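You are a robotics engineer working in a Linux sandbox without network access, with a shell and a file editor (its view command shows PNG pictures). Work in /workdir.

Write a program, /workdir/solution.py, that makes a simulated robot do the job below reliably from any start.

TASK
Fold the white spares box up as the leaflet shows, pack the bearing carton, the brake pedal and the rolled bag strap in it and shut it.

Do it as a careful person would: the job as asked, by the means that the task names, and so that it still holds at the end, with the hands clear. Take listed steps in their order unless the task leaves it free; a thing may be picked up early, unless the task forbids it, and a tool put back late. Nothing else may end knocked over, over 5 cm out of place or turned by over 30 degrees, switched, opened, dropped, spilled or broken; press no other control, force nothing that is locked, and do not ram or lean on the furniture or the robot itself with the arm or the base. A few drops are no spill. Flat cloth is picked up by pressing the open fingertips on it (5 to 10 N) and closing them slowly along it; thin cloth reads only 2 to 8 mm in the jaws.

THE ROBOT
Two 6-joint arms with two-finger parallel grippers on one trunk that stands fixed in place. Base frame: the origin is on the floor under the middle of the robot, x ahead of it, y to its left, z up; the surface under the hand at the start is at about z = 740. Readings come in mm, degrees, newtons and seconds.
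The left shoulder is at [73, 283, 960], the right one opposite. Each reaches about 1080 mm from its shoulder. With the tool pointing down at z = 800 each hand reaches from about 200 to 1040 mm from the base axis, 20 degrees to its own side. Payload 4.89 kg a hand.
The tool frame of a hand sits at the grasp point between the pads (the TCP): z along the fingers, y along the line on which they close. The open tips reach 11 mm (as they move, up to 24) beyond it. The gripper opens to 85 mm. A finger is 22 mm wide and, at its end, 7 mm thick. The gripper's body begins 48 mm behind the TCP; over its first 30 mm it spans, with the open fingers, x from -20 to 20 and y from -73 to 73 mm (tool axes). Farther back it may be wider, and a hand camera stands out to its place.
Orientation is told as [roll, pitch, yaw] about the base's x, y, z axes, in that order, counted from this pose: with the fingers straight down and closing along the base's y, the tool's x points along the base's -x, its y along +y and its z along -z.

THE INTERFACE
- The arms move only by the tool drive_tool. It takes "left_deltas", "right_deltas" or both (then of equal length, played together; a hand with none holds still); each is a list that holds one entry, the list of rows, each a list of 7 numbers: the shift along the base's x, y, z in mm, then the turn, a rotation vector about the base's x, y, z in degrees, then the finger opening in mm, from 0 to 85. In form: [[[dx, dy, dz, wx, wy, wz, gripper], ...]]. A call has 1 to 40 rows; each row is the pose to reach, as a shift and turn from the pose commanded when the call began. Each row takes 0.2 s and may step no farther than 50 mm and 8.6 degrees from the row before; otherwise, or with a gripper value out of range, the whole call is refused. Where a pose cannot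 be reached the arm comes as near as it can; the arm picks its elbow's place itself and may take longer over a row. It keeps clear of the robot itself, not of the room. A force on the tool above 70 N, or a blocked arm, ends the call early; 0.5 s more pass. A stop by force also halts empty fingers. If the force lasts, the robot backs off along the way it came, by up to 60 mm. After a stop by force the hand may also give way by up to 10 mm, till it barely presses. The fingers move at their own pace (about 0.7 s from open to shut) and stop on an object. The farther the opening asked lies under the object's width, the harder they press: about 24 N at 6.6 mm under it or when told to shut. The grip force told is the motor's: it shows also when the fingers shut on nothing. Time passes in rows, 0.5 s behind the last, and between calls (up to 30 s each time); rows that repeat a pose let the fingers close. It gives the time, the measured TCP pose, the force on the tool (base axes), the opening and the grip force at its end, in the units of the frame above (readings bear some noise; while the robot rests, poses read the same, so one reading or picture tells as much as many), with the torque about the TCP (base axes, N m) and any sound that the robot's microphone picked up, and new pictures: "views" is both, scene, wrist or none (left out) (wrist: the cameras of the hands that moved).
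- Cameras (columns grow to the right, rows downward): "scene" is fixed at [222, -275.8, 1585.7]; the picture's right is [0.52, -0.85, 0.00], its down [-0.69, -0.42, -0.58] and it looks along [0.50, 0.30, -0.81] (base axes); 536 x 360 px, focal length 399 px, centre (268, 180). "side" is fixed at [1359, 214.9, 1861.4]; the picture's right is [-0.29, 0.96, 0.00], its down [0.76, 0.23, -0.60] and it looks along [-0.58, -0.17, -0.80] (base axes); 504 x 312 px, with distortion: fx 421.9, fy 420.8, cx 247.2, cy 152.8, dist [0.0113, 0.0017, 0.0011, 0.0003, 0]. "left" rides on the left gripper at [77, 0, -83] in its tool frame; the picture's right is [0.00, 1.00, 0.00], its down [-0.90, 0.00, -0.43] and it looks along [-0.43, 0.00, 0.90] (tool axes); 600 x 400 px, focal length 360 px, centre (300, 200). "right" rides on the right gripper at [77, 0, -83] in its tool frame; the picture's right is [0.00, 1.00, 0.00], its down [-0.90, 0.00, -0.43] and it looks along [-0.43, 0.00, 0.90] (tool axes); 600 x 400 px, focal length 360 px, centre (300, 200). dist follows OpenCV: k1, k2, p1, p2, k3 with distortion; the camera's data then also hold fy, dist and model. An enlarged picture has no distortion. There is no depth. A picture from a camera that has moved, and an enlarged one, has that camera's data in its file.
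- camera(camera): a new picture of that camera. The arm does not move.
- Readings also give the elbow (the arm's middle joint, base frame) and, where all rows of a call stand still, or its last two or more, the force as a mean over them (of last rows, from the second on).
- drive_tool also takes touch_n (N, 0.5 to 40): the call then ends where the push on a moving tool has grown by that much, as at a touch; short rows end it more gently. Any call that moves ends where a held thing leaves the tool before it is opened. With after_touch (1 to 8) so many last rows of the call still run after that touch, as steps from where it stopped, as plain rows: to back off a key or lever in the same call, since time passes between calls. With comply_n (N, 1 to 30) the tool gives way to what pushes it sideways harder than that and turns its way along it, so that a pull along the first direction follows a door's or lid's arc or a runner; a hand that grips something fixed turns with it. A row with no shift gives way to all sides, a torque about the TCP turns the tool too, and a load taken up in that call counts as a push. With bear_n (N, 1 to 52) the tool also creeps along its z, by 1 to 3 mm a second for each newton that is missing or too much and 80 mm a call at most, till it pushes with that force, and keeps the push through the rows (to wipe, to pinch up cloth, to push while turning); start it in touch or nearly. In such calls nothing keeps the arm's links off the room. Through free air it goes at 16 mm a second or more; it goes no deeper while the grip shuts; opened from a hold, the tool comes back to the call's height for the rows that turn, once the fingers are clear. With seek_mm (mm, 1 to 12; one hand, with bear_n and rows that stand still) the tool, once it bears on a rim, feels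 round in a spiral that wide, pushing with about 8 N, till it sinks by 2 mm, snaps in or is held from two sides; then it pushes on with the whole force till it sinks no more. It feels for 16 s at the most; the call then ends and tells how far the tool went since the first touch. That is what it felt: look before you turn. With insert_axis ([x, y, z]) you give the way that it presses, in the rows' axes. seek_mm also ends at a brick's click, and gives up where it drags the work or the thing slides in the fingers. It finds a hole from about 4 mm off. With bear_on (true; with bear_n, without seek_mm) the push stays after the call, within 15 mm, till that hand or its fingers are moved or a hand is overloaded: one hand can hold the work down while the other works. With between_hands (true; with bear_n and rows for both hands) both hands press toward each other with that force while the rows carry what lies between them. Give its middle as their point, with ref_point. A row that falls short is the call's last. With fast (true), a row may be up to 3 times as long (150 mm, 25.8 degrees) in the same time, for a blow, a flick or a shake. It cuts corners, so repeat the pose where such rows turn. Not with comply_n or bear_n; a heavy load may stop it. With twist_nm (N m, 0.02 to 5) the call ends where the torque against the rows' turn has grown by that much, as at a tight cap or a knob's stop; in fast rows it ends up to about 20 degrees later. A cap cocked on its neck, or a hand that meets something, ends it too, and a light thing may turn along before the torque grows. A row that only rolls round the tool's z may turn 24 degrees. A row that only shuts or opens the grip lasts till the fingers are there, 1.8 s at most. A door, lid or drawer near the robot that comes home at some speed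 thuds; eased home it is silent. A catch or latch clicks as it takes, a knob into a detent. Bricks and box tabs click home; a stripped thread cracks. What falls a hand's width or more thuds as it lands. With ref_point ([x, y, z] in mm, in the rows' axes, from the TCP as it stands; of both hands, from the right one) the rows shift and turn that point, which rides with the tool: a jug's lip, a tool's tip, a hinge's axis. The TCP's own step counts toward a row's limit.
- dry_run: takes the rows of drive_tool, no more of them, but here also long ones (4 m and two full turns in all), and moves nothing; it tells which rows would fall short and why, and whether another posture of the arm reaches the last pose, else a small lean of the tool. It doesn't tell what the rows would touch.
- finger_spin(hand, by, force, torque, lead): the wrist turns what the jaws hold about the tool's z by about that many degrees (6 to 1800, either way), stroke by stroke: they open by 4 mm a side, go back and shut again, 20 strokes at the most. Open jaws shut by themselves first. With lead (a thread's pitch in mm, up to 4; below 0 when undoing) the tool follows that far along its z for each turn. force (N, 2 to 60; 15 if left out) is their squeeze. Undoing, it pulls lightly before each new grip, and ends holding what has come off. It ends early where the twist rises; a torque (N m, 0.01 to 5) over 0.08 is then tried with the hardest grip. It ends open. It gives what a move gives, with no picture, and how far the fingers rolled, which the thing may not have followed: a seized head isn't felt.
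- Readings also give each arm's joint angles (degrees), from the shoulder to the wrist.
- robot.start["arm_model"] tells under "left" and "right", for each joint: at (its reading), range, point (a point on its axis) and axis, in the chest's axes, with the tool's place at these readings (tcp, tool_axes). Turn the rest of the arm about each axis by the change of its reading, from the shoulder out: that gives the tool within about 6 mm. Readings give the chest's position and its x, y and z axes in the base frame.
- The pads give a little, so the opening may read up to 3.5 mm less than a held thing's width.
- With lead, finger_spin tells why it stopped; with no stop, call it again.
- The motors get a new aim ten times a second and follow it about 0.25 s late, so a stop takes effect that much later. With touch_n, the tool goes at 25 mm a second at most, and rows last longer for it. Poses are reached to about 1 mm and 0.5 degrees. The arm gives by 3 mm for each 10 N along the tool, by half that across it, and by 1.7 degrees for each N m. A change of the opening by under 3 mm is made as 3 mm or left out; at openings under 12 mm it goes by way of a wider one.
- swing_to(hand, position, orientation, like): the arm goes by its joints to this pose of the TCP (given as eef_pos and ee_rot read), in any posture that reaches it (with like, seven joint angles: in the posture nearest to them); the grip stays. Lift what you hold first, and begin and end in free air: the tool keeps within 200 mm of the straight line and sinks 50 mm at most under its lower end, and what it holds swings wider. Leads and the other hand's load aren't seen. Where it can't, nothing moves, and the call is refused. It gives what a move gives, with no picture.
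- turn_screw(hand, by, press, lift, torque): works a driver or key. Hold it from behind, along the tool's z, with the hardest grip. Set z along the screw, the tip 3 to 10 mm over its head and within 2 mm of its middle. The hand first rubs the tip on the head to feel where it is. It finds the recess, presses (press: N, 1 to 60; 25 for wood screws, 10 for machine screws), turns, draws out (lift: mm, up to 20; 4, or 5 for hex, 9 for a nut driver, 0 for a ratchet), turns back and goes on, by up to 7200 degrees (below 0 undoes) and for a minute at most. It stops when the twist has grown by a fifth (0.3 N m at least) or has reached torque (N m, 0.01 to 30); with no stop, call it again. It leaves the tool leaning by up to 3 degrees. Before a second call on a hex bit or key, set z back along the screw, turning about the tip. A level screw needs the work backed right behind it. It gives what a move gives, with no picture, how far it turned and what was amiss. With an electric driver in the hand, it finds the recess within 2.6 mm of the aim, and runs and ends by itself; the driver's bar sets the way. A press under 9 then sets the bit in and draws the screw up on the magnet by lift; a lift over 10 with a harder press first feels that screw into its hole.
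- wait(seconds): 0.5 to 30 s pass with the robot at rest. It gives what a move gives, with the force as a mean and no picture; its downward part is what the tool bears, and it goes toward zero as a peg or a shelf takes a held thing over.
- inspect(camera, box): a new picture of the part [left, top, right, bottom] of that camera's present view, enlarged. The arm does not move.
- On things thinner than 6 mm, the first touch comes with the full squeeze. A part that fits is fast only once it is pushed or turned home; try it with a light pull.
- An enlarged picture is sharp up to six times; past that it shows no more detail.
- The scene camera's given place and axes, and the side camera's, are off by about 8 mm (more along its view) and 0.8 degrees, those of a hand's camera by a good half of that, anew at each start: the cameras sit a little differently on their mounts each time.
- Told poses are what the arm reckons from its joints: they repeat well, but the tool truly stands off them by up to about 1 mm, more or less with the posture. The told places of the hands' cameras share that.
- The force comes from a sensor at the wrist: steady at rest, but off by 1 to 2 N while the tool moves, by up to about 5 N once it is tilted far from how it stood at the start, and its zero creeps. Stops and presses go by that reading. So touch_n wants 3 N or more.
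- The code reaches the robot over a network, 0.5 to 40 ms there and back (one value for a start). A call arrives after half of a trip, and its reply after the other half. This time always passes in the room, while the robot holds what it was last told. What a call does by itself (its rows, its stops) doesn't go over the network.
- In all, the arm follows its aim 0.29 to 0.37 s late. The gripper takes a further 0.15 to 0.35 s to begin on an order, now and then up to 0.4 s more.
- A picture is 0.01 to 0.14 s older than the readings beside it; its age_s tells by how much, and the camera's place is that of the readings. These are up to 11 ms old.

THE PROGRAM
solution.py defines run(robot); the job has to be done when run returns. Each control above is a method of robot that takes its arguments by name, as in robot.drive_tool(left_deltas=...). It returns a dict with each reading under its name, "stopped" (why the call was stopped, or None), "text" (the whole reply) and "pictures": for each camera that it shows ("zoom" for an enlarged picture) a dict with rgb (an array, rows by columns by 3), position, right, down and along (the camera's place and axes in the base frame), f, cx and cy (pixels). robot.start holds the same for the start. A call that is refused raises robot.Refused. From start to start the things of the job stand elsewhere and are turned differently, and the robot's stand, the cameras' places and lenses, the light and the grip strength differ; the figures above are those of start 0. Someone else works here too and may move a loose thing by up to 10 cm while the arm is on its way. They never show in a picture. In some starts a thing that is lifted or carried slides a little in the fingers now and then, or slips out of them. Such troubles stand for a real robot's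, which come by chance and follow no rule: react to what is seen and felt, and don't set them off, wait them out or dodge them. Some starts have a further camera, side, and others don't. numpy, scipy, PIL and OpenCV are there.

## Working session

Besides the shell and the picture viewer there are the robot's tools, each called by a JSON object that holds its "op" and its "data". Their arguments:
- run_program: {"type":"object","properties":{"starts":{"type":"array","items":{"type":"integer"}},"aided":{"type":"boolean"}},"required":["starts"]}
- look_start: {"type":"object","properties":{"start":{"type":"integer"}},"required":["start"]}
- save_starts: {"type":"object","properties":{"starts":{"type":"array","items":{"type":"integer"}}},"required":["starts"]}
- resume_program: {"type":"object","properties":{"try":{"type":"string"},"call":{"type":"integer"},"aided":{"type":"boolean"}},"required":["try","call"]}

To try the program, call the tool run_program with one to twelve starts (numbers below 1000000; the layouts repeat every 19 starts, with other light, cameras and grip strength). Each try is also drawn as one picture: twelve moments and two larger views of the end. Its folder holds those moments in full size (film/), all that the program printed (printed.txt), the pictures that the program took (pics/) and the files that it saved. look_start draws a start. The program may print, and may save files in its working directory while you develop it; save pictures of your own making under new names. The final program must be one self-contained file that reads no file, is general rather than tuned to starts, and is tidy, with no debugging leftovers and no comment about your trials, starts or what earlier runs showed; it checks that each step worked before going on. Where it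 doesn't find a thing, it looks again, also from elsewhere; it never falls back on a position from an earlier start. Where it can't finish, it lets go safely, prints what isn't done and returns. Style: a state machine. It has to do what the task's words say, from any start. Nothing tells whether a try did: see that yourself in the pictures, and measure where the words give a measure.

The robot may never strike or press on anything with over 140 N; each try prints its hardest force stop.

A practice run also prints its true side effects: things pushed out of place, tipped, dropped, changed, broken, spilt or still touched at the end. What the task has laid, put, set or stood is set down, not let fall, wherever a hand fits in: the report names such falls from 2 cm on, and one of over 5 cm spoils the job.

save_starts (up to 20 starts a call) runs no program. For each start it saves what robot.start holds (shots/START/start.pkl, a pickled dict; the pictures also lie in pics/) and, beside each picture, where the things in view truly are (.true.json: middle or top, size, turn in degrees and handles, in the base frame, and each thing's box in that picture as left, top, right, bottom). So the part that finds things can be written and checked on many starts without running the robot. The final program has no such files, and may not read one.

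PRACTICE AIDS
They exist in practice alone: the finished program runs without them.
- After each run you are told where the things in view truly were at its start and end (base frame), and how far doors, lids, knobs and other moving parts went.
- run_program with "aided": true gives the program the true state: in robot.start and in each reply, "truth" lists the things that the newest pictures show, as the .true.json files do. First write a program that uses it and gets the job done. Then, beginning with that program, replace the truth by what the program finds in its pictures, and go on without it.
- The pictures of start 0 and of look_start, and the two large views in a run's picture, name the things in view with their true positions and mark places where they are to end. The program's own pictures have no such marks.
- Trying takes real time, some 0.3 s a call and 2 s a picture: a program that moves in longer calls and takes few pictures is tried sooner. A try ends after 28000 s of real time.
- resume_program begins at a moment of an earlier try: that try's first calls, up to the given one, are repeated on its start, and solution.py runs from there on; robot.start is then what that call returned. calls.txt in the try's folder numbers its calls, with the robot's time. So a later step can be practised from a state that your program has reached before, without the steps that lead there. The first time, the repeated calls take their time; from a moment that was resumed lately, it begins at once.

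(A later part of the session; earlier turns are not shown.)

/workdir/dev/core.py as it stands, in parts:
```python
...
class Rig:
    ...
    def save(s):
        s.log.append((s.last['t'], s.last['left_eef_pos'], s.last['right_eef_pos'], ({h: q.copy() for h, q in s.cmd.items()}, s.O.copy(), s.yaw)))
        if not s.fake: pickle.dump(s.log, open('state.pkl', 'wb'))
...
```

{"op": "run_program", "data": {"starts": [100,101,102,103,104,105,106,107,108,109,110,111]}}

```text
start 100: the program ran to its end; ended at 1043 s after 418 calls; force stops 0; side effects: none; picture: runs/058_start100/film.png
truly, at the start (base frame, mm): white spares box middle [597.0, 135.0, 742.0], turned -41.0 degrees; bearing carton middle [718.0, -36.0, 749.0], turned 81.0 degrees; white spares box inside top [598.0, 136.0, 743.0], turned -41.0 degrees; brake pedal middle [602.0, -117.0, 748.0], turned 123.0 degrees; rolled bag strap middle [786.0, 32.0, 749.0], turned -47.0 degrees; white spares box left lid wing middle [635.0, 335.0, 742.0], turned to 0.0 degrees (shut 90.0, open 0.0); white spares box lid middle [711.0, 265.0, 742.0], turned to 0.1 degrees (shut 90.0, open 0.0); white spares box lid flap middle [763.0, 325.0, 742.0], turned to -0.0 degrees (shut 90.0, open 0.0); white spares box left back ear middle [569.0, 276.0, 742.0], turned to 0.0 degrees (shut 90.0, open 0.0); white spares box back wall middle [655.0, 202.0, 742.0], turned to -0.0 degrees (shut 90.0, open 0.0); white spares box right front ear middle [622.0, -9.0, 742.0], turned to -0.0 degrees (shut 90.0, open 0.0); white spares box right lid wing middle [791.0, 199.0, 742.0], turned to 0.0 degrees (shut 90.0, open 0.0); box leaflet middle [899.0, -93.0, 873.0], turned -142.0 degrees; white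 spares box left side middle [511.0, 210.0, 742.0], turned to -0.0 degrees (shut 90.0, open 0.0); white spares box right back ear middle [741.0, 126.0, 742.0], turned to 0.0 degrees (shut 90.0, open 0.0); white spares box inner wall middle [504.0, 29.0, 742.0], turned to 0.0 degrees (shut 90.0, open 0.0)
truly, at the end (base frame, mm): white spares box middle [528.0, 138.0, 741.0], turned -55.0 degrees; bearing carton middle [560.0, 99.0, 752.0], turned 35.0 degrees; white spares box inside top [530.0, 139.0, 743.0], turned -55.0 degrees; brake pedal middle [532.0, 140.0, 751.0], turned 35.0 degrees; rolled bag strap middle [503.0, 182.0, 752.0], turned -40.0 degrees; white spares box left lid wing middle [483.0, 210.0, 770.0], turned to 99.2 degrees (shut 90.0, open 0.0); white spares box left side middle [476.0, 213.0, 764.0], turned to 90.2 degrees (shut 90.0, open 0.0); white spares box left back ear middle [542.0, 229.0, 764.0], turned to 89.4 degrees (shut 90.0, open 0.0); white spares box left front ear middle [440.0, 153.0, 764.0], turned to 89.6 degrees (shut 90.0, open 0.0); white spares box lid middle [534.0, 142.0, 787.0], turned to 92.4 degrees (shut 90.0, open 0.0); white spares box back wall middle [584.0, 177.0, 764.0], turned to 87.2 degrees (shut 90.0, open 0.0); white spares box wall top middle [476.0, 102.0, 787.0], turned to 86.6 degrees (shut 90.0, open 0.0); white spares box lid flap middle [483.0, 107.0, 769.0], turned to 87.0 degrees (shut 90.0, open 0.0); white spares box inner wall middle [479.0, 104.0, 765.0], turned to 92.5 degrees (shut 90.0, open 0.0); white spares box front wall middle [474.0, 100.0, 764.0], turned to 89.3 degrees (shut 90.0, open 0.0); white spares box right back ear middle [618.0, 121.0, 764.0], turned to 89.3 degrees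 (shut 90.0, open 0.0)
truly, parts that move: white spares box left lid wing turns from 90 (shut) to 0 (open) degrees: 0 at the start, 0 to 166.4 on the way, 99.2 at the end; white spares box lid turns from 90 (shut) to 0 (open) degrees: 0.1 at the start, -0.5 to 92.4 on the way, 92.4 at the end; white spares box lid flap turns from 90 (shut) to 0 (open) degrees: -0 at the start, -0 to 101.1 on the way, 87 at the end; white spares box left back ear turns from 90 (shut) to 0 (open) degrees: 0 at the start, -69 to 153.5 on the way, 89.4 at the end; white spares box back wall turns from 90 (shut) to 0 (open) degrees: -0 at the start, -1.2 to 90.6 on the way, 87.2 at the end; white spares box right front ear turns from 90 (shut) to 0 (open) degrees: -0 at the start, -66.5 to 152.8 on the way, 89.6 at the end; white spares box right lid wing turns from 90 (shut) to 0 (open) degrees: 0 at the start, 0 to 166.6 on the way, 99.2 at the end; white spares box left side turns from 90 (shut) to 0 (open) degrees: -0 at the start, -0 to 157.7 on the way, 90.2 at the end
The box is folded, packed and shut.

start 101: the program ran to its end; ended at 1066 s after 431 calls; force stops 0; side effects: none; picture: runs/058_start101/film.png
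truly, at the start (base frame, mm): white spares box middle [603.0, 81.0, 742.0], turned -154.0 degrees; bearing carton middle [686.0, -223.0, 749.0], turned -109.0 degrees; white spares box inside top [604.0, 80.0, 743.0], turned -154.0 degrees; brake pedal middle [501.0, -125.0, 748.0], turned -5.0 degrees; rolled bag strap middle [951.0, 100.0, 749.0], turned 118.0 degrees; white spares box inner wall middle [542.0, 208.0, 742.0], turned to 0.0 degrees (shut 90.0, open 0.0); white spares box wall top middle [553.0, 185.0, 742.0], turned to 0.0 degrees (shut 90.0, open 0.0); white spares box front wall middle [564.0, 162.0, 742.0], turned to -0.1 degrees (shut 90.0, open 0.0); white spares box right lid wing middle [587.0, -122.0, 742.0], turned to 0.0 degrees (shut 90.0, open 0.0); white spares box right front ear middle [461.0, 114.0, 742.0], turned to -0.0 degrees (shut 90.0, open 0.0); white spares box right back ear middle [540.0, -48.0, 742.0], turned to 0.0 degrees (shut 90.0, open 0.0); white spares box left front ear middle [665.0, 214.0, 742.0], turned to -0.0 degrees (shut 90.0, open 0.0); white spares box right side middle [501.0, 31.0, 742.0], turned to -0.0 degrees (shut 90.0, open 0.0); white spares box lid flap middle [714.0, -146.0, 742.0], turned to -0.0 degrees (shut 90.0, open 0.0); white spares box lid middle [679.0, -74.0, 742.0], turned to 0.1 degrees (shut 90.0, open 0.0); white spares box left side middle [706.0, 132.0, 742.0], turned to -0.0 degrees (shut 90.0, open 0.0)
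truly, at the end (base frame, mm): white spares box middle [560.0, -4.0, 741.0], turned -55.0 degrees; bearing carton middle [594.0, -43.0, 752.0], turned 35.0 degrees; white spares box inside top [561.0, -3.0, 743.0], turned -55.0 degrees; brake pedal middle [564.0, -1.0, 751.0], turned 36.0 degrees; rolled bag strap middle [535.0, 43.0, 752.0], turned 123.0 degrees; white spares box right front ear middle [544.0, -92.0, 764.0], turned to 89.6 degrees (shut 90.0, open 0.0); white spares box wall top middle [507.0, -40.0, 787.0], turned to 86.3 degrees (shut 90.0, open 0.0); white spares box left side middle [507.0, 71.0, 764.0], turned to 89.9 degrees (shut 90.0, open 0.0); white spares box left lid wing middle [515.0, 68.0, 771.0], turned to 99.1 degrees (shut 90.0, open 0.0); white spares box left back ear middle [574.0, 87.0, 764.0], turned to 89.4 degrees (shut 90.0, open 0.0); white spares box front wall middle [505.0, -42.0, 764.0], turned to 89.3 degrees (shut 90.0, open 0.0)
truly, parts that move: white spares box inner wall turns from 90 (shut) to 0 (open) degrees: 0 at the start, -0.2 to 109.4 on the way, 92.8 at the end; white spares box wall top turns from 90 (shut) to 0 (open) degrees: 0 at the start, 0 to 98.4 on the way, 86.3 at the end; white spares box front wall turns from 90 (shut) to 0 (open) degrees: -0.1 at the start, -0.1 to 90.6 on the way, 89.3 at the end; white spares box right lid wing turns from 90 (shut) to 0 (open) degrees: 0 at the start, 0 to 165.7 on the way, 98.5 at the end; white spares box right front ear turns from 90 (shut) to 0 (open) degrees: -0 at the start, -68 to 151.4 on the way, 89.6 at the end; white spares box right back ear turns from 90 (shut) to 0 (open) degrees: 0 at the start, -67.9 to 153.3 on the way, 89.3 at the end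; white spares box left front ear turns from 90 (shut) to 0 (open) degrees: -0 at the start, -65 to 151.6 on the way, 89.6 at the end; white spares box right side turns from 90 (shut) to 0 (open) degrees: -0 at the start, -0 to 157.4 on the way, 89.1 at the end
The box is folded, packed and shut.

start 102: the program ran to its end; ended at 1131 s after 461 calls; force stops 0; side effects: none; picture: runs/058_start102/film.png
truly, at the start (base frame, mm): white spares box middle [749.0, -16.0, 741.0], turned -148.0 degrees; bearing carton middle [550.0, -53.0, 749.0], turned -99.0 degrees; white spares box inside top [750.0, -17.0, 743.0], turned -148.0 degrees; brake pedal middle [575.0, -135.0, 748.0], turned 45.0 degrees; rolled bag strap middle [1015.0, 161.0, 749.0], turned -20.0 degrees; white spares box right lid wing middle [753.0, -220.0, 741.0], turned to 0.0 degrees (shut 90.0, open 0.0); white spares box right back ear middle [698.0, -151.0, 741.0], turned to 0.0 degrees (shut 90.0, open 0.0); white spares box inner wall middle [675.0, 104.0, 741.0], turned to 0.0 degrees (shut 90.0, open 0.0); white spares box left front ear middle [798.0, 122.0, 741.0], turned to -0.0 degrees (shut 90.0, open 0.0); white spares box wall top middle [688.0, 82.0, 741.0], turned to -0.0 degrees (shut 90.0, open 0.0); white spares box front wall middle [702.0, 60.0, 741.0], turned to -0.0 degrees (shut 90.0, open 0.0); white spares box right side middle [652.0, -76.0, 741.0], turned to 0.0 degrees (shut 90.0, open 0.0); white spares box lid middle [840.0, -163.0, 741.0], turned to -0.0 degrees (shut 90.0, open 0.0); white spares box lid flap middle [881.0, -231.0, 741.0], turned to 0.0 degrees (shut 90.0, open 0.0); white spares box back wall middle [796.0,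 -92.0, 741.0], turned to -0.0 degrees (shut 90.0, open 0.0); white spares box left side middle [846.0, 44.0, 741.0], turned to 0.0 degrees (shut 90.0, open 0.0)
truly, at the end (base frame, mm): white spares box middle [571.0, -42.0, 741.0], turned -55.0 degrees; bearing carton middle [604.0, -81.0, 752.0], turned 35.0 degrees; white spares box inside top [572.0, -41.0, 743.0], turned -55.0 degrees; brake pedal middle [576.0, -40.0, 751.0], turned 36.0 degrees; rolled bag strap middle [546.0, 2.0, 752.0], turned -15.0 degrees; white spares box right front ear middle [556.0, -130.0, 764.0], turned to 89.6 degrees (shut 90.0, open 0.0); white spares box wall top middle [519.0, -79.0, 787.0], turned to 85.8 degrees (shut 90.0, open 0.0); white spares box front wall middle [516.0, -81.0, 764.0], turned to 89.3 degrees (shut 90.0, open 0.0); white spares box lid flap middle [526.0, -74.0, 771.0], turned to 87.5 degrees (shut 90.0, open 0.0); white spares box inner wall middle [522.0, -76.0, 765.0], turned to 93.3 degrees (shut 90.0, open 0.0); white spares box right side middle [624.0, -117.0, 764.0], turned to 89.0 degrees (shut 90.0, open 0.0); white spares box right lid wing middle [623.0, -109.0, 771.0], turned to 98.3 degrees (shut 90.0, open 0.0)
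truly, parts that move: white spares box right lid wing turns from 90 (shut) to 0 (open) degrees: 0 at the start, 0 to 165.4 on the way, 98.3 at the end; white spares box right back ear turns from 90 (shut) to 0 (open) degrees: 0 at the start, -64.4 to 151.6 on the way, 89.3 at the end; white spares box inner wall turns from 90 (shut) to 0 (open) degrees: 0 at the start, -0.2 to 108.3 on the way, 93.3 at the end; white spares box left front ear turns from 90 (shut) to 0 (open) degrees: -0 at the start, -66.8 to 152.4 on the way, 89.6 at the end; white spares box wall top turns from 90 (shut) to 0 (open) degrees: -0 at the start, -0 to 98.4 on the way, 85.8 at the end; white spares box front wall turns from 90 (shut) to 0 (open) degrees: -0 at the start, -0 to 90.8 on the way, 89.3 at the end; white spares box right side turns from 90 (shut) to 0 (open) degrees: 0 at the start, 0 to 156.2 on the way, 89 at the end; white spares box lid turns from 90 (shut) to 0 (open) degrees: -0 at the start, -0.3 to 91.8 on the way, 91.8 at the end
The box is folded, packed and shut.

start 103: the program ran to its end; ended at 1059 s after 425 calls; force stops 0; side effects: none; picture: runs/058_start103/film.png
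truly, at the start (base frame, mm): white spares box middle [696.0, 166.0, 742.0], turned -144.0 degrees; bearing carton middle [592.0, -138.0, 749.0], turned -23.0 degrees; white spares box inside top [698.0, 165.0, 743.0], turned -144.0 degrees; brake pedal middle [479.0, 74.0, 748.0], turned 23.0 degrees; rolled bag strap middle [900.0, 293.0, 749.0], turned 65.0 degrees; white spares box inner wall middle [613.0, 280.0, 742.0], turned to 0.0 degrees (shut 90.0, open 0.0); white spares box wall top middle [628.0, 259.0, 742.0], turned to 0.0 degrees (shut 90.0, open 0.0); white spares box front wall middle [644.0, 238.0, 742.0], turned to -0.1 degrees (shut 90.0, open 0.0); white spares box left front ear middle [734.0, 308.0, 742.0], turned to -0.0 degrees (shut 90.0, open 0.0); white spares box right front ear middle [550.0, 173.0, 742.0], turned to -0.0 degrees (shut 90.0, open 0.0); white spares box right lid wing middle [717.0, -37.0, 742.0], turned to 0.0 degrees (shut 90.0, open 0.0); white spares box right back ear middle [657.0, 28.0, 742.0], turned to 0.0 degrees (shut 90.0, open 0.0); white spares box left side middle [789.0, 234.0, 742.0], turned to -0.0 degrees (shut 90.0, open 0.0); white spares box right side middle [604.0, 99.0, 742.0], turned to -0.0 degrees (shut 90.0, open 0.0); white spares box back wall middle [749.0, 94.0, 742.0], turned to -0.0 degrees (shut 90.0, open 0.0); white spares box left back ear middle [841.0, 162.0, 742.0], turned to 0.0 degrees (shut 90.0, open 0.0)
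truly, at the end (base frame, mm): white spares box middle [544.0, 16.0, 741.0], turned -55.0 degrees; bearing carton middle [577.0, -24.0, 752.0], turned -145.0 degrees; white spares box inside top [545.0, 17.0, 743.0], turned -55.0 degrees; brake pedal middle [548.0, 18.0, 751.0], turned 34.0 degrees; rolled bag strap middle [519.0, 61.0, 752.0], turned 70.0 degrees; white spares box left lid wing middle [499.0, 88.0, 770.0], turned to 98.0 degrees (shut 90.0, open 0.0); white spares box left side middle [492.0, 92.0, 764.0], turned to 89.6 degrees (shut 90.0, open 0.0); white spares box left back ear middle [558.0, 107.0, 764.0], turned to 89.4 degrees (shut 90.0, open 0.0); white spares box right front ear middle [528.0, -72.0, 764.0], turned to 89.6 degrees (shut 90.0, open 0.0)
truly, parts that move: white spares box inner wall turns from 90 (shut) to 0 (open) degrees: 0 at the start, -0.2 to 108.9 on the way, 89.9 at the end; white spares box wall top turns from 90 (shut) to 0 (open) degrees: 0 at the start, 0 to 98.3 on the way, 89.2 at the end; white spares box front wall turns from 90 (shut) to 0 (open) degrees: -0.1 at the start, -0.1 to 90.6 on the way, 89.3 at the end; white spares box left front ear turns from 90 (shut) to 0 (open) degrees: -0 at the start, -67 to 152.7 on the way, 89.6 at the end; white spares box right front ear turns from 90 (shut) to 0 (open) degrees: -0 at the start, -67.2 to 154 on the way, 89.6 at the end; white spares box right lid wing turns from 90 (shut) to 0 (open) degrees: 0 at the start, 0 to 164.4 on the way, 98 at the end; white spares box right back ear turns from 90 (shut) to 0 (open) degrees: 0 at the start, -67.1 to 156.3 on the way, 89.3 at the end; white spares box left side turns from 90 (shut) to 0 (open) degrees: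 -0 at the start, -0 to 157 on the way, 89.6 at the end
The box is folded, packed and shut.

start 104: the program ran to its end; ended at 1079 s after 445 calls; force stops 0; side effects: none; picture: runs/058_start104/film.png
truly, at the start (base frame, mm): white spares box middle [667.0, 21.0, 741.0], turned -120.0 degrees; bearing carton middle [401.0, -39.0, 749.0], turned 109.0 degrees; white spares box inside top [669.0, 21.0, 743.0], turned -120.0 degrees; brake pedal middle [677.0, -262.0, 748.0], turned -179.0 degrees; rolled bag strap middle [852.0, 116.0, 749.0], turned -82.0 degrees; white spares box left front ear middle [645.0, 166.0, 741.0], turned to -0.0 degrees (shut 90.0, open 0.0); white spares box inner wall middle [546.0, 92.0, 741.0], turned to -0.0 degrees (shut 90.0, open 0.0); white spares box right side middle [610.0, -77.0, 741.0], turned to 0.0 degrees (shut 90.0, open 0.0); white spares box right back ear middle [687.0, -122.0, 741.0], turned to 0.0 degrees (shut 90.0, open 0.0); white spares box wall top middle [568.0, 79.0, 741.0], turned to -0.0 degrees (shut 90.0, open 0.0); white spares box front wall middle [590.0, 66.0, 741.0], turned to -0.0 degrees (shut 90.0, open 0.0); white spares box right front ear middle [531.0, -31.0, 741.0], turned to -0.0 degrees (shut 90.0, open 0.0); white spares box left side middle [724.0, 120.0, 741.0], turned to 0.0 degrees (shut 90.0, open 0.0); white spares box right lid wing middle [768.0, -156.0, 742.0], turned to 0.0 degrees (shut 90.0, open 0.0); white spares box back wall middle [745.0, -23.0, 741.0], turned to 0.0 degrees (shut 90.0, open 0.0); white spares box left back ear middle [801.0, 76.0, 741.0], turned to 0.0 degrees (shut 90.0, open 0.0)
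truly, at the end (base frame, mm): white spares box middle [559.0, 0.0, 741.0], turned -55.0 degrees; bearing carton middle [593.0, -38.0, 752.0], turned 34.0 degrees; white spares box inside top [560.0, 1.0, 743.0], turned -55.0 degrees; brake pedal middle [564.0, 0.0, 751.0], turned -145.0 degrees; rolled bag strap middle [535.0, 43.0, 752.0], turned -78.0 degrees; white spares box right front ear middle [542.0, -88.0, 764.0], turned to 89.6 degrees (shut 90.0, open 0.0); white spares box left lid wing middle [514.0, 72.0, 771.0], turned to 97.3 degrees (shut 90.0, open 0.0); white spares box left side middle [507.0, 75.0, 764.0], turned to 89.8 degrees (shut 90.0, open 0.0); white spares box wall top middle [506.0, -36.0, 787.0], turned to 86.5 degrees (shut 90.0, open 0.0); white spares box left back ear middle [574.0, 90.0, 764.0], turned to 89.4 degrees (shut 90.0, open 0.0)
truly, parts that move: white spares box left front ear turns from 90 (shut) to 0 (open) degrees: -0 at the start, -63.1 to 154.4 on the way, 89.6 at the end; white spares box inner wall turns from 90 (shut) to 0 (open) degrees: -0 at the start, -0.1 to 109.1 on the way, 92.6 at the end; white spares box right side turns from 90 (shut) to 0 (open) degrees: 0 at the start, 0 to 157.5 on the way, 89.1 at the end; white spares box right back ear turns from 90 (shut) to 0 (open) degrees: 0 at the start, -68.4 to 154.8 on the way, 89.3 at the end; white spares box wall top turns from 90 (shut) to 0 (open) degrees: -0 at the start, -0.1 to 97.9 on the way, 86.5 at the end; white spares box front wall turns from 90 (shut) to 0 (open) degrees: -0 at the start, -0 to 90.6 on the way, 89.3 at the end; white spares box right front ear turns from 90 (shut) to 0 (open) degrees: -0 at the start, -68.4 to 154.4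 on the way, 89.6 at the end; white spares box left side turns from 90 (shut) to 0 (open) degrees: 0 at the start, 0 to 155.8 on the way, 89.8 at the end
The box is folded, packed and shut.

start 105: the program ran to its end; ended at 1144 s after 469 calls; force stops 0; side effects: none; picture: runs/058_start105/film.png
truly, at the start (base frame, mm): white spares box middle [694.0, 29.0, 742.0], turned -157.0 degrees; bearing carton middle [552.0, -160.0, 749.0], turned 98.0 degrees; white spares box inside top [695.0, 28.0, 743.0], turned -157.0 degrees; brake pedal middle [460.0, -19.0, 748.0], turned 26.0 degrees; rolled bag strap middle [931.0, 73.0, 749.0], turned -11.0 degrees; white spares box right lid wing middle [668.0, -173.0, 742.0], turned to 0.0 degrees (shut 90.0, open 0.0); white spares box inner wall middle [639.0, 158.0, 742.0], turned to 0.0 degrees (shut 90.0, open 0.0); white spares box right front ear middle [553.0, 69.0, 742.0], turned to -0.0 degrees (shut 90.0, open 0.0); white spares box right back ear middle [624.0, -97.0, 742.0], turned to 0.0 degrees (shut 90.0, open 0.0); white spares box wall top middle [649.0, 135.0, 742.0], turned to 0.0 degrees (shut 90.0, open 0.0); white spares box front wall middle [659.0, 111.0, 742.0], turned to -0.1 degrees (shut 90.0, open 0.0); white spares box right side middle [589.0, -16.0, 742.0], turned to -0.0 degrees (shut 90.0, open 0.0); white spares box lid middle [763.0, -130.0, 742.0], turned to 0.1 degrees (shut 90.0, open 0.0); white spares box back wall middle [729.0, -53.0, 742.0], turned to -0.0 degrees (shut 90.0, open 0.0); white spares box lid flap middle [794.0, -203.0, 742.0], turned to -0.0 degrees (shut 90.0, open 0.0); white spares box left front ear middle [763.0, 159.0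, 742.0], turned to -0.0 degrees (shut 90.0, open 0.0)
truly, at the end (base frame, mm): white spares box middle [569.0, -19.0, 741.0], turned -55.0 degrees; bearing carton middle [605.0, -59.0, 752.0], turned -145.0 degrees; white spares box inside top [571.0, -18.0, 743.0], turned -55.0 degrees; brake pedal middle [573.0, -18.0, 751.0], turned 34.0 degrees; rolled bag strap middle [546.0, 26.0, 752.0], turned -7.0 degrees; white spares box right front ear middle [553.0, -108.0, 764.0], turned to 89.6 degrees (shut 90.0, open 0.0); white spares box wall top middle [517.0, -56.0, 787.0], turned to 88.0 degrees (shut 90.0, open 0.0); white spares box front wall middle [514.0, -58.0, 764.0], turned to 89.3 degrees (shut 90.0, open 0.0); white spares box lid flap middle [524.0, -51.0, 769.0], turned to 87.1 degrees (shut 90.0, open 0.0); white spares box inner wall middle [520.0, -54.0, 765.0], turned to 91.1 degrees (shut 90.0, open 0.0); white spares box right side middle [622.0, -95.0, 764.0], turned to 89.1 degrees (shut 90.0, open 0.0); white spares box right lid wing middle [621.0, -87.0, 770.0], turned to 97.2 degrees (shut 90.0, open 0.0)
truly, parts that move: white spares box right lid wing turns from 90 (shut) to 0 (open) degrees: 0 at the start, 0 to 163.9 on the way, 97.2 at the end; white spares box inner wall turns from 90 (shut) to 0 (open) degrees: 0 at the start, -1 to 108.9 on the way, 91.1 at the end; white spares box right front ear turns from 90 (shut) to 0 (open) degrees: -0 at the start, -71 to 154 on the way, 89.6 at the end; white spares box right back ear turns from 90 (shut) to 0 (open) degrees: 0 at the start, -70.9 to 153.3 on the way, 89.3 at the end; white spares box wall top turns from 90 (shut) to 0 (open) degrees: 0 at the start, 0 to 98.2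 on the way, 88 at the end; white spares box front wall turns from 90 (shut) to 0 (open) degrees: -0.1 at the start, -0.1 to 90.6 on the way, 89.3 at the end; white spares box right side turns from 90 (shut) to 0 (open) degrees: -0 at the start, -0 to 158.3 on the way, 89.1 at the end; white spares box lid turns from 90 (shut) to 0 (open) degrees: 0.1 at the start, -0.1 to 92.3 on the way, 92.3 at the end
Trouble while folding the sides: it slipped from the fingers.
The box is folded, packed and shut.

start 106: the program ran to its end; ended at 1122 s after 449 calls; force stops 0; side effects: none; picture: runs/058_start106/film.png
truly, at the start (base frame, mm): white spares box middle [655.0, 122.0, 741.0], turned -111.0 degrees; bearing carton middle [536.0, -26.0, 749.0], turned -139.0 degrees; white spares box inside top [656.0, 122.0, 743.0], turned -111.0 degrees; brake pedal middle [690.0, -127.0, 748.0], turned 92.0 degrees; rolled bag strap middle [870.0, 279.0, 749.0], turned -140.0 degrees; white spares box right back ear middle [697.0, -16.0, 741.0], turned to 0.0 degrees (shut 90.0, open 0.0); box leaflet middle [932.0, -224.0, 873.0], turned -122.0 degrees; white spares box right side middle [614.0, 16.0, 741.0], turned to 0.0 degrees (shut 90.0, open 0.0); white spares box right lid wing middle [782.0, -37.0, 741.0], turned to 0.0 degrees (shut 90.0, open 0.0); white spares box left front ear middle [610.0, 262.0, 741.0], turned to -0.0 degrees (shut 90.0, open 0.0); white spares box left side middle [695.0, 229.0, 741.0], turned to 0.0 degrees (shut 90.0, open 0.0); white spares box right front ear middle [528.0, 49.0, 741.0], turned to -0.0 degrees (shut 90.0, open 0.0); white spares box left back ear middle [778.0, 197.0, 741.0], turned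 to 0.0 degrees (shut 90.0, open 0.0); white spares box back wall middle [738.0, 91.0, 741.0], turned to -0.0 degrees (shut 90.0, open 0.0); white spares box inner wall middle [523.0, 173.0, 741.0], turned to 0.0 degrees (shut 90.0, open 0.0); white spares box wall top middle [547.0, 164.0, 741.0], turned to -0.0 degrees (shut 90.0, open 0.0)
truly, at the end (base frame, mm): white spares box middle [558.0, -2.0, 741.0], turned -55.0 degrees; bearing carton middle [592.0, -41.0, 752.0], turned 34.0 degrees; white spares box inside top [559.0, -1.0, 743.0], turned -55.0 degrees; brake pedal middle [563.0, 2.0, 751.0], turned 35.0 degrees; rolled bag strap middle [535.0, 43.0, 752.0], turned -136.0 degrees; white spares box right front ear middle [542.0, -90.0, 765.0], turned to 89.6 degrees (shut 90.0, open 0.0); white spares box left lid wing middle [513.0, 70.0, 771.0], turned to 98.5 degrees (shut 90.0, open 0.0); white spares box wall top middle [506.0, -39.0, 787.0], turned to 85.1 degrees (shut 90.0, open 0.0); white spares box left side middle [505.0, 73.0, 764.0], turned to 89.7 degrees (shut 90.0, open 0.0); white spares box left back ear middle [572.0, 88.0, 764.0], turned to 89.4 degrees (shut 90.0, open 0.0); white spares box front wall middle [503.0, -40.0, 764.0], turned to 89.4 degrees (shut 90.0, open 0.0)
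truly, parts that move: white spares box right back ear turns from 90 (shut) to 0 (open) degrees: 0 at the start, -68.3 to 151.6 on the way, 89.3 at the end; white spares box right side turns from 90 (shut) to 0 (open) degrees: 0 at the start, 0 to 157.5 on the way, 89 at the end; white spares box right lid wing turns from 90 (shut) to 0 (open) degrees: 0 at the start, 0 to 165.4 on the way, 98.3 at the end; white spares box left front ear turns from 90 (shut) to 0 (open) degrees: -0 at the start, -68.4 to 154.6 on the way, 89.6 at the end; white spares box left side turns from 90 (shut) to 0 (open) degrees: 0 at the start, 0 to 157.5 on the way, 89.7 at the end; white spares box right front ear turns from 90 (shut) to 0 (open) degrees: -0 at the start, -68.4 to 150.8 on the way, 89.6 at the end; white spares box left back ear turns from 90 (shut) to 0 (open) degrees: 0 at the start, -68.4 to 154.1 on the way, 89.4 at the end; white spares box back wall turns from 90 (shut) to 0 (open) degrees: -0 at the start, -1.1 to 90.6 on the way, 87.1 at the end
Trouble while packing the spares: it slipped from the fingers.
The box is folded, packed and shut.

start 107: the program ran to its end; ended at 1048 s after 421 calls; force stops 0; side effects: none; picture: runs/058_start107/film.png
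truly, at the start (base frame, mm): white spares box middle [554.0, 215.0, 742.0], turned -146.0 degrees; bearing carton middle [559.0, -105.0, 749.0], turned -72.0 degrees; white spares box inside top [555.0, 214.0, 743.0], turned -146.0 degrees; brake pedal middle [457.0, -93.0, 748.0], turned 117.0 degrees; rolled bag strap middle [855.0, 65.0, 749.0], turned -36.0 degrees; white spares box right lid wing middle [566.0, 11.0, 741.0], turned to 0.0 degrees (shut 90.0, open 0.0); white spares box left front ear middle [598.0, 355.0, 742.0], turned to -0.0 degrees (shut 90.0, open 0.0); white spares box front wall middle [505.0, 289.0, 742.0], turned to -0.1 degrees (shut 90.0, open 0.0); white spares box wall top middle [490.0, 311.0, 742.0], turned to 0.0 degrees (shut 90.0, open 0.0); white spares box left side middle [649.0, 279.0, 742.0], turned to -0.0 degrees (shut 90.0, open 0.0); white spares box inner wall middle [476.0, 332.0, 741.0], turned to 0.0 degrees (shut 90.0, open 0.0); white spares box lid flap middle [695.0, 5.0, 742.0], turned to -0.0 degrees (shut 90.0, open 0.0); white spares box right back ear middle [509.0, 78.0, 742.0], turned to 0.0 degrees (shut 90.0, open 0.0); white spares box lid middle [651.0, 71.0, 741.0], turned to 0.1 degrees (shut 90.0, open 0.0); white spares box left back ear middle [698.0, 205.0, 742.0], turned to 0.0 degrees (shut 90.0, open 0.0); white spares box back wall middle [604.0, 141.0, 742.0], turned to -0.1 degrees (shut 90.0, open 0.0)
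truly, at the end (base frame, mm): white spares box middle [519.0, 69.0, 741.0], turned -55.0 degrees; bearing carton middle [552.0, 30.0, 752.0], turned -145.0 degrees; white spares box inside top [520.0, 70.0, 743.0], turned -55.0 degrees; brake pedal middle [525.0, 70.0, 751.0], turned 34.0 degrees; rolled bag strap middle [495.0, 111.0, 752.0], turned -31.0 degrees; white spares box left lid wing middle [473.0, 140.0, 771.0], turned to 98.1 degrees (shut 90.0, open 0.0); white spares box left back ear middle [533.0, 159.0, 764.0], turned to 89.4 degrees (shut 90.0, open 0.0); white spares box left side middle [466.0, 144.0, 764.0], turned to 89.9 degrees (shut 90.0, open 0.0); white spares box left front ear middle [430.0, 84.0, 764.0], turned to 89.6 degrees (shut 90.0, open 0.0); white spares box back wall middle [574.0, 107.0, 764.0], turned to 87.1 degrees (shut 90.0, open 0.0); white spares box lid middle [524.0, 73.0, 788.0], turned to 91.8 degrees (shut 90.0, open 0.0)
truly, parts that move: white spares box right lid wing turns from 90 (shut) to 0 (open) degrees: 0 at the start, 0 to 163.6 on the way, 97.3 at the end; white spares box left front ear turns from 90 (shut) to 0 (open) degrees: -0 at the start, -68.9 to 152.6 on the way, 89.6 at the end; white spares box front wall turns from 90 (shut) to 0 (open) degrees: -0.1 at the start, -0.1 to 90.7 on the way, 89.3 at the end; white spares box wall top turns from 90 (shut) to 0 (open) degrees: 0 at the start, 0 to 98.3 on the way, 86.6 at the end; white spares box left side turns from 90 (shut) to 0 (open) degrees: -0 at the start, -0 to 157.6 on the way, 89.9 at the end; white spares box inner wall turns from 90 (shut) to 0 (open) degrees: 0 at the start, -0.2 to 108 on the way, 92.5 at the end; white spares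 box lid flap turns from 90 (shut) to 0 (open) degrees: -0 at the start, -0 to 102.7 on the way, 87.6 at the end; white spares box right back ear turns from 90 (shut) to 0 (open) degrees: 0 at the start, -70.1 to 153.6 on the way, 89.3 at the end
The box is folded, packed and shut.

start 108: the program ran to its end; ended at 1085 s after 434 calls; force stops 0; side effects: none; picture: runs/058_start108/film.png
truly, at the start (base frame, mm): white spares box middle [696.0, 3.0, 741.0], turned -168.0 degrees; bearing carton middle [657.0, -181.0, 752.0], turned -138.0 degrees; white spares box inside top [697.0, 2.0, 743.0], turned -168.0 degrees; brake pedal middle [568.0, -145.0, 748.0], turned -93.0 degrees; rolled bag strap middle [1020.0, -20.0, 749.0], turned 166.0 degrees; white spares box right front ear middle [566.0, 70.0, 741.0], turned to 0.0 degrees (shut 90.0, open 0.0); white spares box inner wall middle [667.0, 141.0, 741.0], turned to -0.0 degrees (shut 90.0, open 0.0); white spares box wall top middle [672.0, 116.0, 741.0], turned to -0.0 degrees (shut 90.0, open 0.0); white spares box front wall middle [678.0, 91.0, 741.0], turned to -0.0 degrees (shut 90.0, open 0.0); white spares box right lid wing middle [631.0, -190.0, 741.0], turned to 0.0 degrees (shut 90.0, open 0.0); white spares box lid flap middle [749.0, -244.0, 741.0], turned to 0.0 degrees (shut 90.0, open 0.0); white spares box right side middle [585.0, -20.0, 741.0], turned to 0.0 degrees (shut 90.0, open 0.0); white spares box lid middle [732.0, -166.0, 741.0], turned to 0.0 degrees (shut 90.0, open 0.0); white spares box right back ear middle [603.0, -107.0, 741.0], turned to 0.0 degrees (shut 90.0, open 0.0); white spares box left front ear middle [789.0, 117.0, 742.0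], turned to -0.0 degrees (shut 90.0, open 0.0); white spares box back wall middle [715.0, -84.0, 741.0], turned to -0.0 degrees (shut 90.0, open 0.0)
truly, at the end (base frame, mm): white spares box middle [567.0, -53.0, 741.0], turned -55.0 degrees; bearing carton middle [604.0, -92.0, 752.0], turned 35.0 degrees; white spares box inside top [569.0, -52.0, 743.0], turned -55.0 degrees; brake pedal middle [574.0, -50.0, 751.0], turned -144.0 degrees; rolled bag strap middle [545.0, -8.0, 752.0], turned 171.0 degrees; white spares box right front ear middle [552.0, -141.0, 764.0], turned to 89.6 degrees (shut 90.0, open 0.0); white spares box wall top middle [515.0, -89.0, 787.0], turned to 85.4 degrees (shut 90.0, open 0.0); white spares box front wall middle [513.0, -91.0, 764.0], turned to 89.3 degrees (shut 90.0, open 0.0); white spares box inner wall middle [519.0, -87.0, 765.0], turned to 93.6 degrees (shut 90.0, open 0.0); white spares box lid flap middle [522.0, -85.0, 768.0], turned to 86.8 degrees (shut 90.0, open 0.0); white spares box right side middle [620.0, -128.0, 764.0], turned to 89.1 degrees (shut 90.0, open 0.0); white spares box right lid wing middle [620.0, -119.0, 770.0], turned to 99.2 degrees (shut 90.0, open 0.0); white spares box lid middle [573.0, -49.0, 787.0], turned to 92.7 degrees (shut 90.0, open 0.0); white spares box left front ear middle [479.0, -38.0, 764.0], turned to 89.6 degrees (shut 90.0, open 0.0)
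truly, parts that move: white spares box right front ear turns from 90 (shut) to 0 (open) degrees: 0 at the start, -66.4 to 153.5 on the way, 89.6 at the end; white spares box inner wall turns from 90 (shut) to 0 (open) degrees: -0 at the start, -1.2 to 109.3 on the way, 93.6 at the end; white spares box wall top turns from 90 (shut) to 0 (open) degrees: -0 at the start, -0 to 98.2 on the way, 85.4 at the end; white spares box front wall turns from 90 (shut) to 0 (open) degrees: -0 at the start, -0 to 90.6 on the way, 89.3 at the end; white spares box right lid wing turns from 90 (shut) to 0 (open) degrees: 0 at the start, 0 to 166.3 on the way, 99.2 at the end; white spares box lid flap turns from 90 (shut) to 0 (open) degrees: 0 at the start, 0 to 103.5 on the way, 86.8 at the end; white spares box right side turns from 90 (shut) to 0 (open) degrees: 0 at the start, 0 to 156.9 on the way, 89.1 at the end; white spares box lid turns from 90 (shut) to 0 (open) degrees: 0 at the start, -0.2 to 92.7 on the way, 92.7 at the end
The box is folded, packed and shut.

start 109: the program ran to its end; ended at 1196 s after 496 calls; force stops 0; side effects: none; picture: runs/058_start109/film.png
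truly, at the start (base frame, mm): white spares box middle [678.0, 57.0, 741.0], turned -137.0 degrees; bearing carton middle [587.0, -126.0, 749.0], turned -16.0 degrees; white spares box inside top [679.0, 56.0, 743.0], turned -137.0 degrees; brake pedal middle [458.0, -20.0, 748.0], turned 61.0 degrees; rolled bag strap middle [912.0, 106.0, 749.0], turned 23.0 degrees; white spares box right back ear middle [654.0, -85.0, 741.0], turned to 0.0 degrees (shut 90.0, open 0.0); white spares box right lid wing middle [720.0, -142.0, 741.0], turned to 0.0 degrees (shut 90.0, open 0.0); white spares box right side middle [594.0, -20.0, 741.0], turned to 0.0 degrees (shut 90.0, open 0.0); white spares box left front ear middle [699.0, 202.0, 741.0], turned to -0.0 degrees (shut 90.0, open 0.0); white spares box right front ear middle [531.0, 48.0, 741.0], turned to -0.0 degrees (shut 90.0, open 0.0); white spares box inner wall middle [582.0, 161.0, 741.0], turned to 0.0 degrees (shut 90.0, open 0.0); white spares box back wall middle [738.0, -8.0, 741.0], turned to -0.0 degrees (shut 90.0, open 0.0); white spares box wall top middle [599.0, 142.0, 741.0], turned to -0.0 degrees (shut 90.0, open 0.0); white spares box lid middle [795.0, -70.0, 741.0], turned to -0.0 degrees (shut 90.0, open 0.0); white spares box front wall middle [617.0, 123.0, 741.0], turned to -0.0 degrees (shut 90.0, open 0.0); white spares box left side middle [761.0, 135.0, 741.0], turned to 0.0 degrees (shut 90.0, open 0.0)
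truly, at the end (base frame, mm): white spares box middle [568.0, -1.0, 741.0], turned -54.0 degrees; bearing carton middle [601.0, -38.0, 752.0], turned -145.0 degrees; rolled bag strap middle [543.0, 44.0, 752.0], turned -2.0 degrees; white spares box right front ear middle [553.0, -89.0, 764.0], turned to 89.6 degrees (shut 90.0, open 0.0); white spares box left side middle [514.0, 73.0, 764.0], turned to 90.0 degrees (shut 90.0, open 0.0); white spares box left lid wing middle [522.0, 70.0, 771.0], turned to 98.2 degrees (shut 90.0, open 0.0); white spares box wall top middle [516.0, -38.0, 787.0], turned to 87.9 degrees (shut 90.0, open 0.0); white spares box left back ear middle [581.0, 90.0, 764.0], turned to 89.4 degrees (shut 90.0, open 0.0)
truly, parts that move: white spares box right back ear turns from 90 (shut) to 0 (open) degrees: 0 at the start, -69.6 to 151.9 on the way, 89.4 at the end; white spares box right lid wing turns from 90 (shut) to 0 (open) degrees: 0 at the start, 0 to 164.4 on the way, 98.4 at the end; white spares box right side turns from 90 (shut) to 0 (open) degrees: 0 at the start, 0 to 157.8 on the way, 90.9 at the end; white spares box left front ear turns from 90 (shut) to 0 (open) degrees: -0 at the start, -67.2 to 152.7 on the way, 89.6 at the end; white spares box right front ear turns from 90 (shut) to 0 (open) degrees: -0 at the start, -69.6 to 153.1 on the way, 89.6 at the end; white spares box inner wall turns from 90 (shut) to 0 (open) degrees: 0 at the start, -0.3 to 108.7 on the way, 91.2 at the end; white spares box back wall turns from 90 (shut) to 0 (open) degrees: -0 at the start, -1 to 90.6 on the way, 87.1 at the end; white spares box wall top turns from 90 (shut) to 0 (open) degrees: -0 at the start, -0 to 98.1 on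 the way, 87.9 at the end
Trouble while folding the sides: it slipped from the fingers.
Trouble while packing the spares: the brake pedal met something on its way down.
The box is folded, packed and shut.

start 110: the program ran to its end; ended at 1129 s after 457 calls; force stops 0; side effects: none; picture: runs/058_start110/film.png
truly, at the start (base frame, mm): white spares box middle [671.0, -18.0, 741.0], turned -174.0 degrees; bearing carton middle [550.0, -271.0, 749.0], turned -140.0 degrees; white spares box inside top [671.0, -20.0, 743.0], turned -174.0 degrees; brake pedal middle [500.0, -163.0, 748.0], turned 2.0 degrees; rolled bag strap middle [925.0, -73.0, 749.0], turned -31.0 degrees; white spares box right front ear middle [548.0, 62.0, 741.0], turned to -0.0 degrees (shut 90.0, open 0.0); white spares box inner wall middle [657.0, 122.0, 741.0], turned to 0.0 degrees (shut 90.0, open 0.0); white spares box lid flap middle [696.0, -270.0, 741.0], turned to 0.0 degrees (shut 90.0, open 0.0); white spares box right lid wing middle [585.0, -204.0, 741.0], turned to 0.0 degrees (shut 90.0, open 0.0); white spares box wall top middle [660.0, 96.0, 741.0], turned to -0.0 degrees (shut 90.0, open 0.0); white spares box front wall middle [662.0, 70.0, 741.0], turned to -0.0 degrees (shut 90.0, open 0.0); white spares box lid middle [688.0, -191.0, 741.0], turned to -0.0 degrees (shut 90.0, open 0.0); white spares box right side middle [557.0, -30.0, 741.0], turned to 0.0 degrees (shut 90.0, open 0.0); white spares box right back ear middle [566.0, -118.0, 741.0], turned to 0.0 degrees (shut 90.0, open 0.0); white spares box back wall middle [680.0, -107.0, 741.0], turned to -0.0 degrees (shut 90.0, open 0.0); white spares box left front ear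 middle [775.0, 84.0, 741.0], turned to -0.0 degrees (shut 90.0, open 0.0)
truly, at the end (base frame, mm): white spares box middle [567.0, -22.0, 741.0], turned -56.0 degrees; bearing carton middle [599.0, -60.0, 752.0], turned 35.0 degrees; white spares box inside top [568.0, -21.0, 743.0], turned -56.0 degrees; brake pedal middle [571.0, -19.0, 751.0], turned 36.0 degrees; rolled bag strap middle [541.0, 24.0, 752.0], turned -28.0 degrees; white spares box right front ear middle [550.0, -110.0, 764.0], turned to 89.6 degrees (shut 90.0, open 0.0); white spares box wall top middle [514.0, -57.0, 787.0], turned to 88.2 degrees (shut 90.0, open 0.0); white spares box front wall middle [512.0, -59.0, 764.0], turned to 89.3 degrees (shut 90.0, open 0.0); white spares box lid flap middle [521.0, -53.0, 771.0], turned to 87.7 degrees (shut 90.0, open 0.0); white spares box inner wall middle [518.0, -55.0, 765.0], turned to 90.9 degrees (shut 90.0, open 0.0); white spares box right side middle [619.0, -97.0, 764.0], turned to 89.1 degrees (shut 90.0, open 0.0); white spares box right lid wing middle [618.0, -89.0, 771.0], turned to 98.4 degrees (shut 90.0, open 0.0)
truly, parts that move: white spares box right front ear turns from 90 (shut) to 0 (open) degrees: -0 at the start, -68.6 to 151.5 on the way, 89.6 at the end; white spares box inner wall turns from 90 (shut) to 0 (open) degrees: 0 at the start, -0.1 to 107.9 on the way, 90.9 at the end; white spares box lid flap turns from 90 (shut) to 0 (open) degrees: 0 at the start, 0 to 103.9 on the way, 87.7 at the end; white spares box right lid wing turns from 90 (shut) to 0 (open) degrees: 0 at the start, 0 to 165.2 on the way, 98.4 at the end; white spares box wall top turns from 90 (shut) to 0 (open) degrees: -0 at the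 start, -0.1 to 98 on the way, 88.2 at the end; white spares box front wall turns from 90 (shut) to 0 (open) degrees: -0 at the start, -0 to 90.6 on the way, 89.3 at the end; white spares box lid turns from 90 (shut) to 0 (open) degrees: -0 at the start, -0.2 to 91.6 on the way, 91.6 at the end; white spares box right side turns from 90 (shut) to 0 (open) degrees: 0 at the start, 0 to 157.6 on the way, 89.1 at the end
The box is folded, packed and shut.

start 111: the program ran to its end; ended at 1089 s after 458 calls; force stops 0; side effects: none; picture: runs/058_start111/film.png
truly, at the start (base frame, mm): white spares box middle [622.0, 74.0, 741.0], turned -146.0 degrees; bearing carton middle [401.0, -23.0, 749.0], turned -152.0 degrees; white spares box inside top [623.0, 72.0, 743.0], turned -146.0 degrees; brake pedal middle [552.0, -164.0, 748.0], turned -157.0 degrees; rolled bag strap middle [868.0, 133.0, 749.0], turned 163.0 degrees; white spares box inner wall middle [544.0, 191.0, 741.0], turned to 0.0 degrees (shut 90.0, open 0.0); white spares box wall top middle [558.0, 170.0, 741.0], turned to -0.0 degrees (shut 90.0, open 0.0); white spares box front wall middle [573.0, 148.0, 741.0], turned to -0.0 degrees (shut 90.0, open 0.0); white spares box left front ear middle [666.0, 213.0, 741.0], turned to -0.0 degrees (shut 90.0, open 0.0); white spares box right lid wing middle [633.0, -130.0, 741.0], turned to 0.0 degrees (shut 90.0, open 0.0); white spares box right front ear middle [476.0, 87.0, 741.0], turned to -0.0 degrees (shut 90.0, open 0.0); white spares box right back ear middle [576.0, -63.0, 741.0], turned to 0.0 degrees (shut 90.0, open 0.0); white spares box left side middle [717.0, 137.0, 741.0], turned to 0.0 degrees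 (shut 90.0, open 0.0); white spares box lid flap middle [762.0, -137.0, 741.0], turned to 0.0 degrees (shut 90.0, open 0.0); white spares box lid middle [718.0, -71.0, 741.0], turned to -0.0 degrees (shut 90.0, open 0.0); white spares box right side middle [527.0, 10.0, 741.0], turned to 0.0 degrees (shut 90.0, open 0.0)
truly, at the end (base frame, mm): white spares box middle [560.0, 0.0, 741.0], turned -55.0 degrees; bearing carton middle [594.0, -41.0, 752.0], turned -145.0 degrees; white spares box inside top [561.0, 1.0, 743.0], turned -55.0 degrees; brake pedal middle [566.0, 1.0, 751.0], turned -145.0 degrees; rolled bag strap middle [538.0, 43.0, 752.0], turned 169.0 degrees; white spares box left side middle [508.0, 75.0, 764.0], turned to 90.0 degrees (shut 90.0, open 0.0); white spares box left lid wing middle [515.0, 72.0, 770.0], turned to 98.1 degrees (shut 90.0, open 0.0); white spares box wall top middle [508.0, -36.0, 787.0], turned to 88.6 degrees (shut 90.0, open 0.0); white spares box left back ear middle [575.0, 90.0, 764.0], turned to 89.4 degrees (shut 90.0, open 0.0)
truly, parts that move: white spares box inner wall turns from 90 (shut) to 0 (open) degrees: 0 at the start, -0.9 to 108.5 on the way, 90.5 at the end; white spares box wall top turns from 90 (shut) to 0 (open) degrees: -0 at the start, -0.2 to 98.2 on the way, 88.6 at the end; white spares box front wall turns from 90 (shut) to 0 (open) degrees: -0 at the start, -0 to 90.6 on the way, 89.3 at the end; white spares box left front ear turns from 90 (shut) to 0 (open) degrees: -0 at the start, -66.6 to 153.6 on the way, 89.6 at the end; white spares box right lid wing turns from 90 (shut) to 0 (open) degrees: 0 at the start, 0 to 163.3 on the way, 97.1 at the end; white spares box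 right front ear turns from 90 (shut) to 0 (open) degrees: -0 at the start, -65.8 to 153.6 on the way, 89.6 at the end; white spares box right back ear turns from 90 (shut) to 0 (open) degrees: 0 at the start, -65.8 to 155.1 on the way, 89.3 at the end; white spares box left side turns from 90 (shut) to 0 (open) degrees: 0 at the start, 0 to 156.9 on the way, 90 at the end
The box is folded, packed and shut.
```

```bash
cd /workdir; ls runs/058_start109 runs/058_start109/film | head -30; ls runs/058_start109/pics | tail -3; python3 - <<'EOF'
from PIL import Image
import glob
ims=[]
for s in range(100,112):
    f=sorted(glob.glob(f'/workdir/runs/058_start{s}/pics/*left.png'))[-1]
    ims.append(Image.open(f).convert('RGB').resize((390,260)))
M=Image.new('RGB',(390*4,260*3))
for i,im in enumerate(ims): M.paste(im,(390*(i%4),260*(i//4)))
M.save('/workdir/tmp/m.png')
EOF
```

```text
runs/058_start109:
calls.txt
film
film.png
pics
printed.txt
solution.py

runs/058_start109/film:
00_0s.png
01_48s.png
02_90s.png
03_114s.png
04_163s.png
05_233s.png
06_380s.png
07_524s.png
08_745s.png
09_900s.png
10_1054s.png
11_1196s.png
517_right.png
549_left.json
549_left.png
```

View /workdir/tmp/m.png

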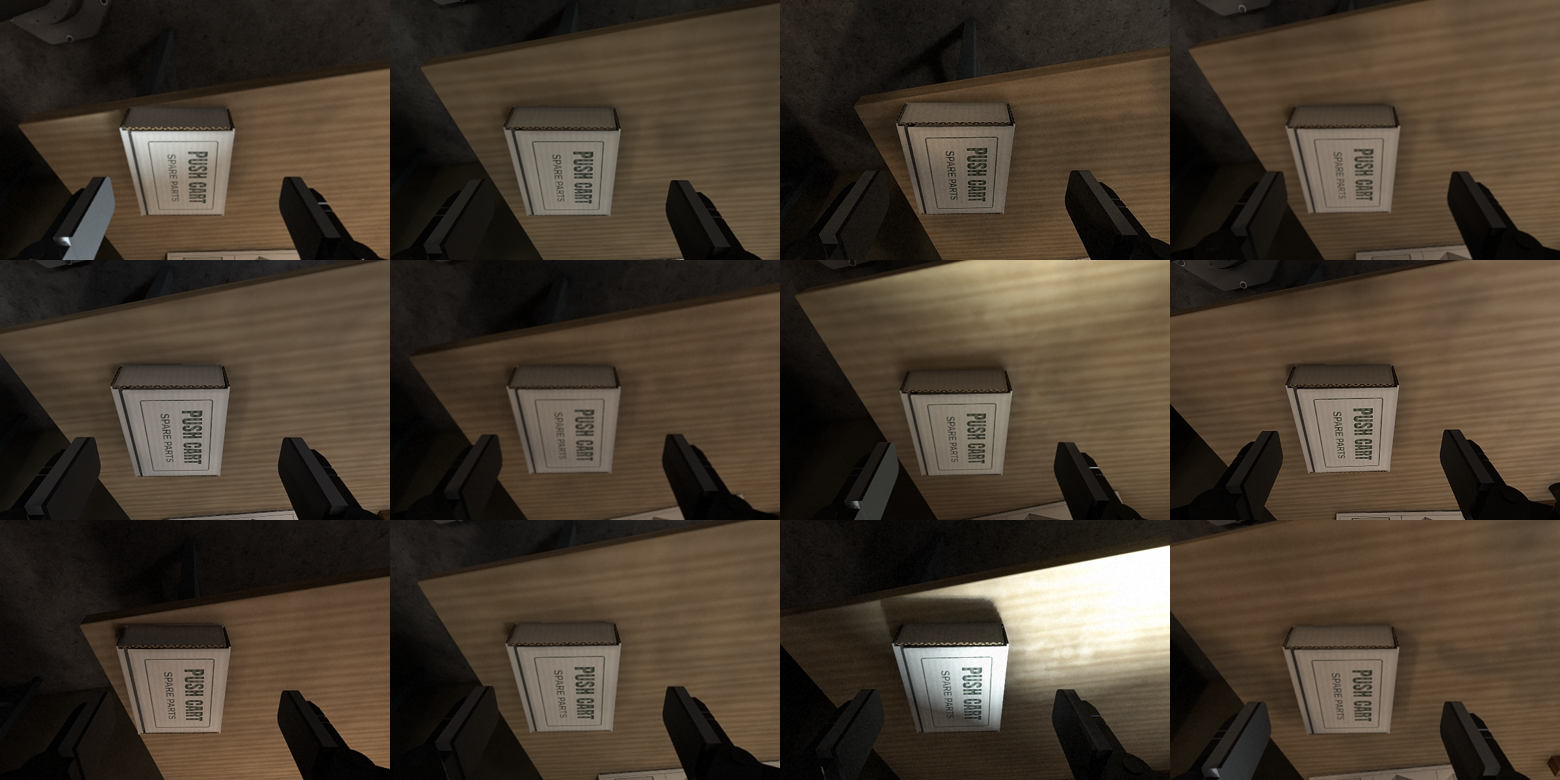

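```bash
cd /workdir && ls runs/058_start109/pics | grep png | tail -32 | tr '\n' ' '; echo; head -3 runs/058_start109/calls.txt | cut -c1-300; grep -n "touch" runs/058_start109/calls.txt | tail -14 | cut -c1-260
```

```text
325_left.png 335_left.png 338_left.png 353_left.png 356_left.png 369_left.png 375_left.png 382_right.png 397_right.png 401_left.png 409_right.png 412_right.png 417_left.png 431_left.png 433_right.png 436_left.png 438_right.png 444_left.png 451_left.png 455_right.png 464_right.png 467_right.png 471_left.png 480_left.png 484_right.png 494_right.png 498_right.png 507_right.png 511_right.png 514_right.png 517_right.png 549_left.png 
1 3.1 s drive_tool
2 4.1 s wait
3 4.2 s camera
```

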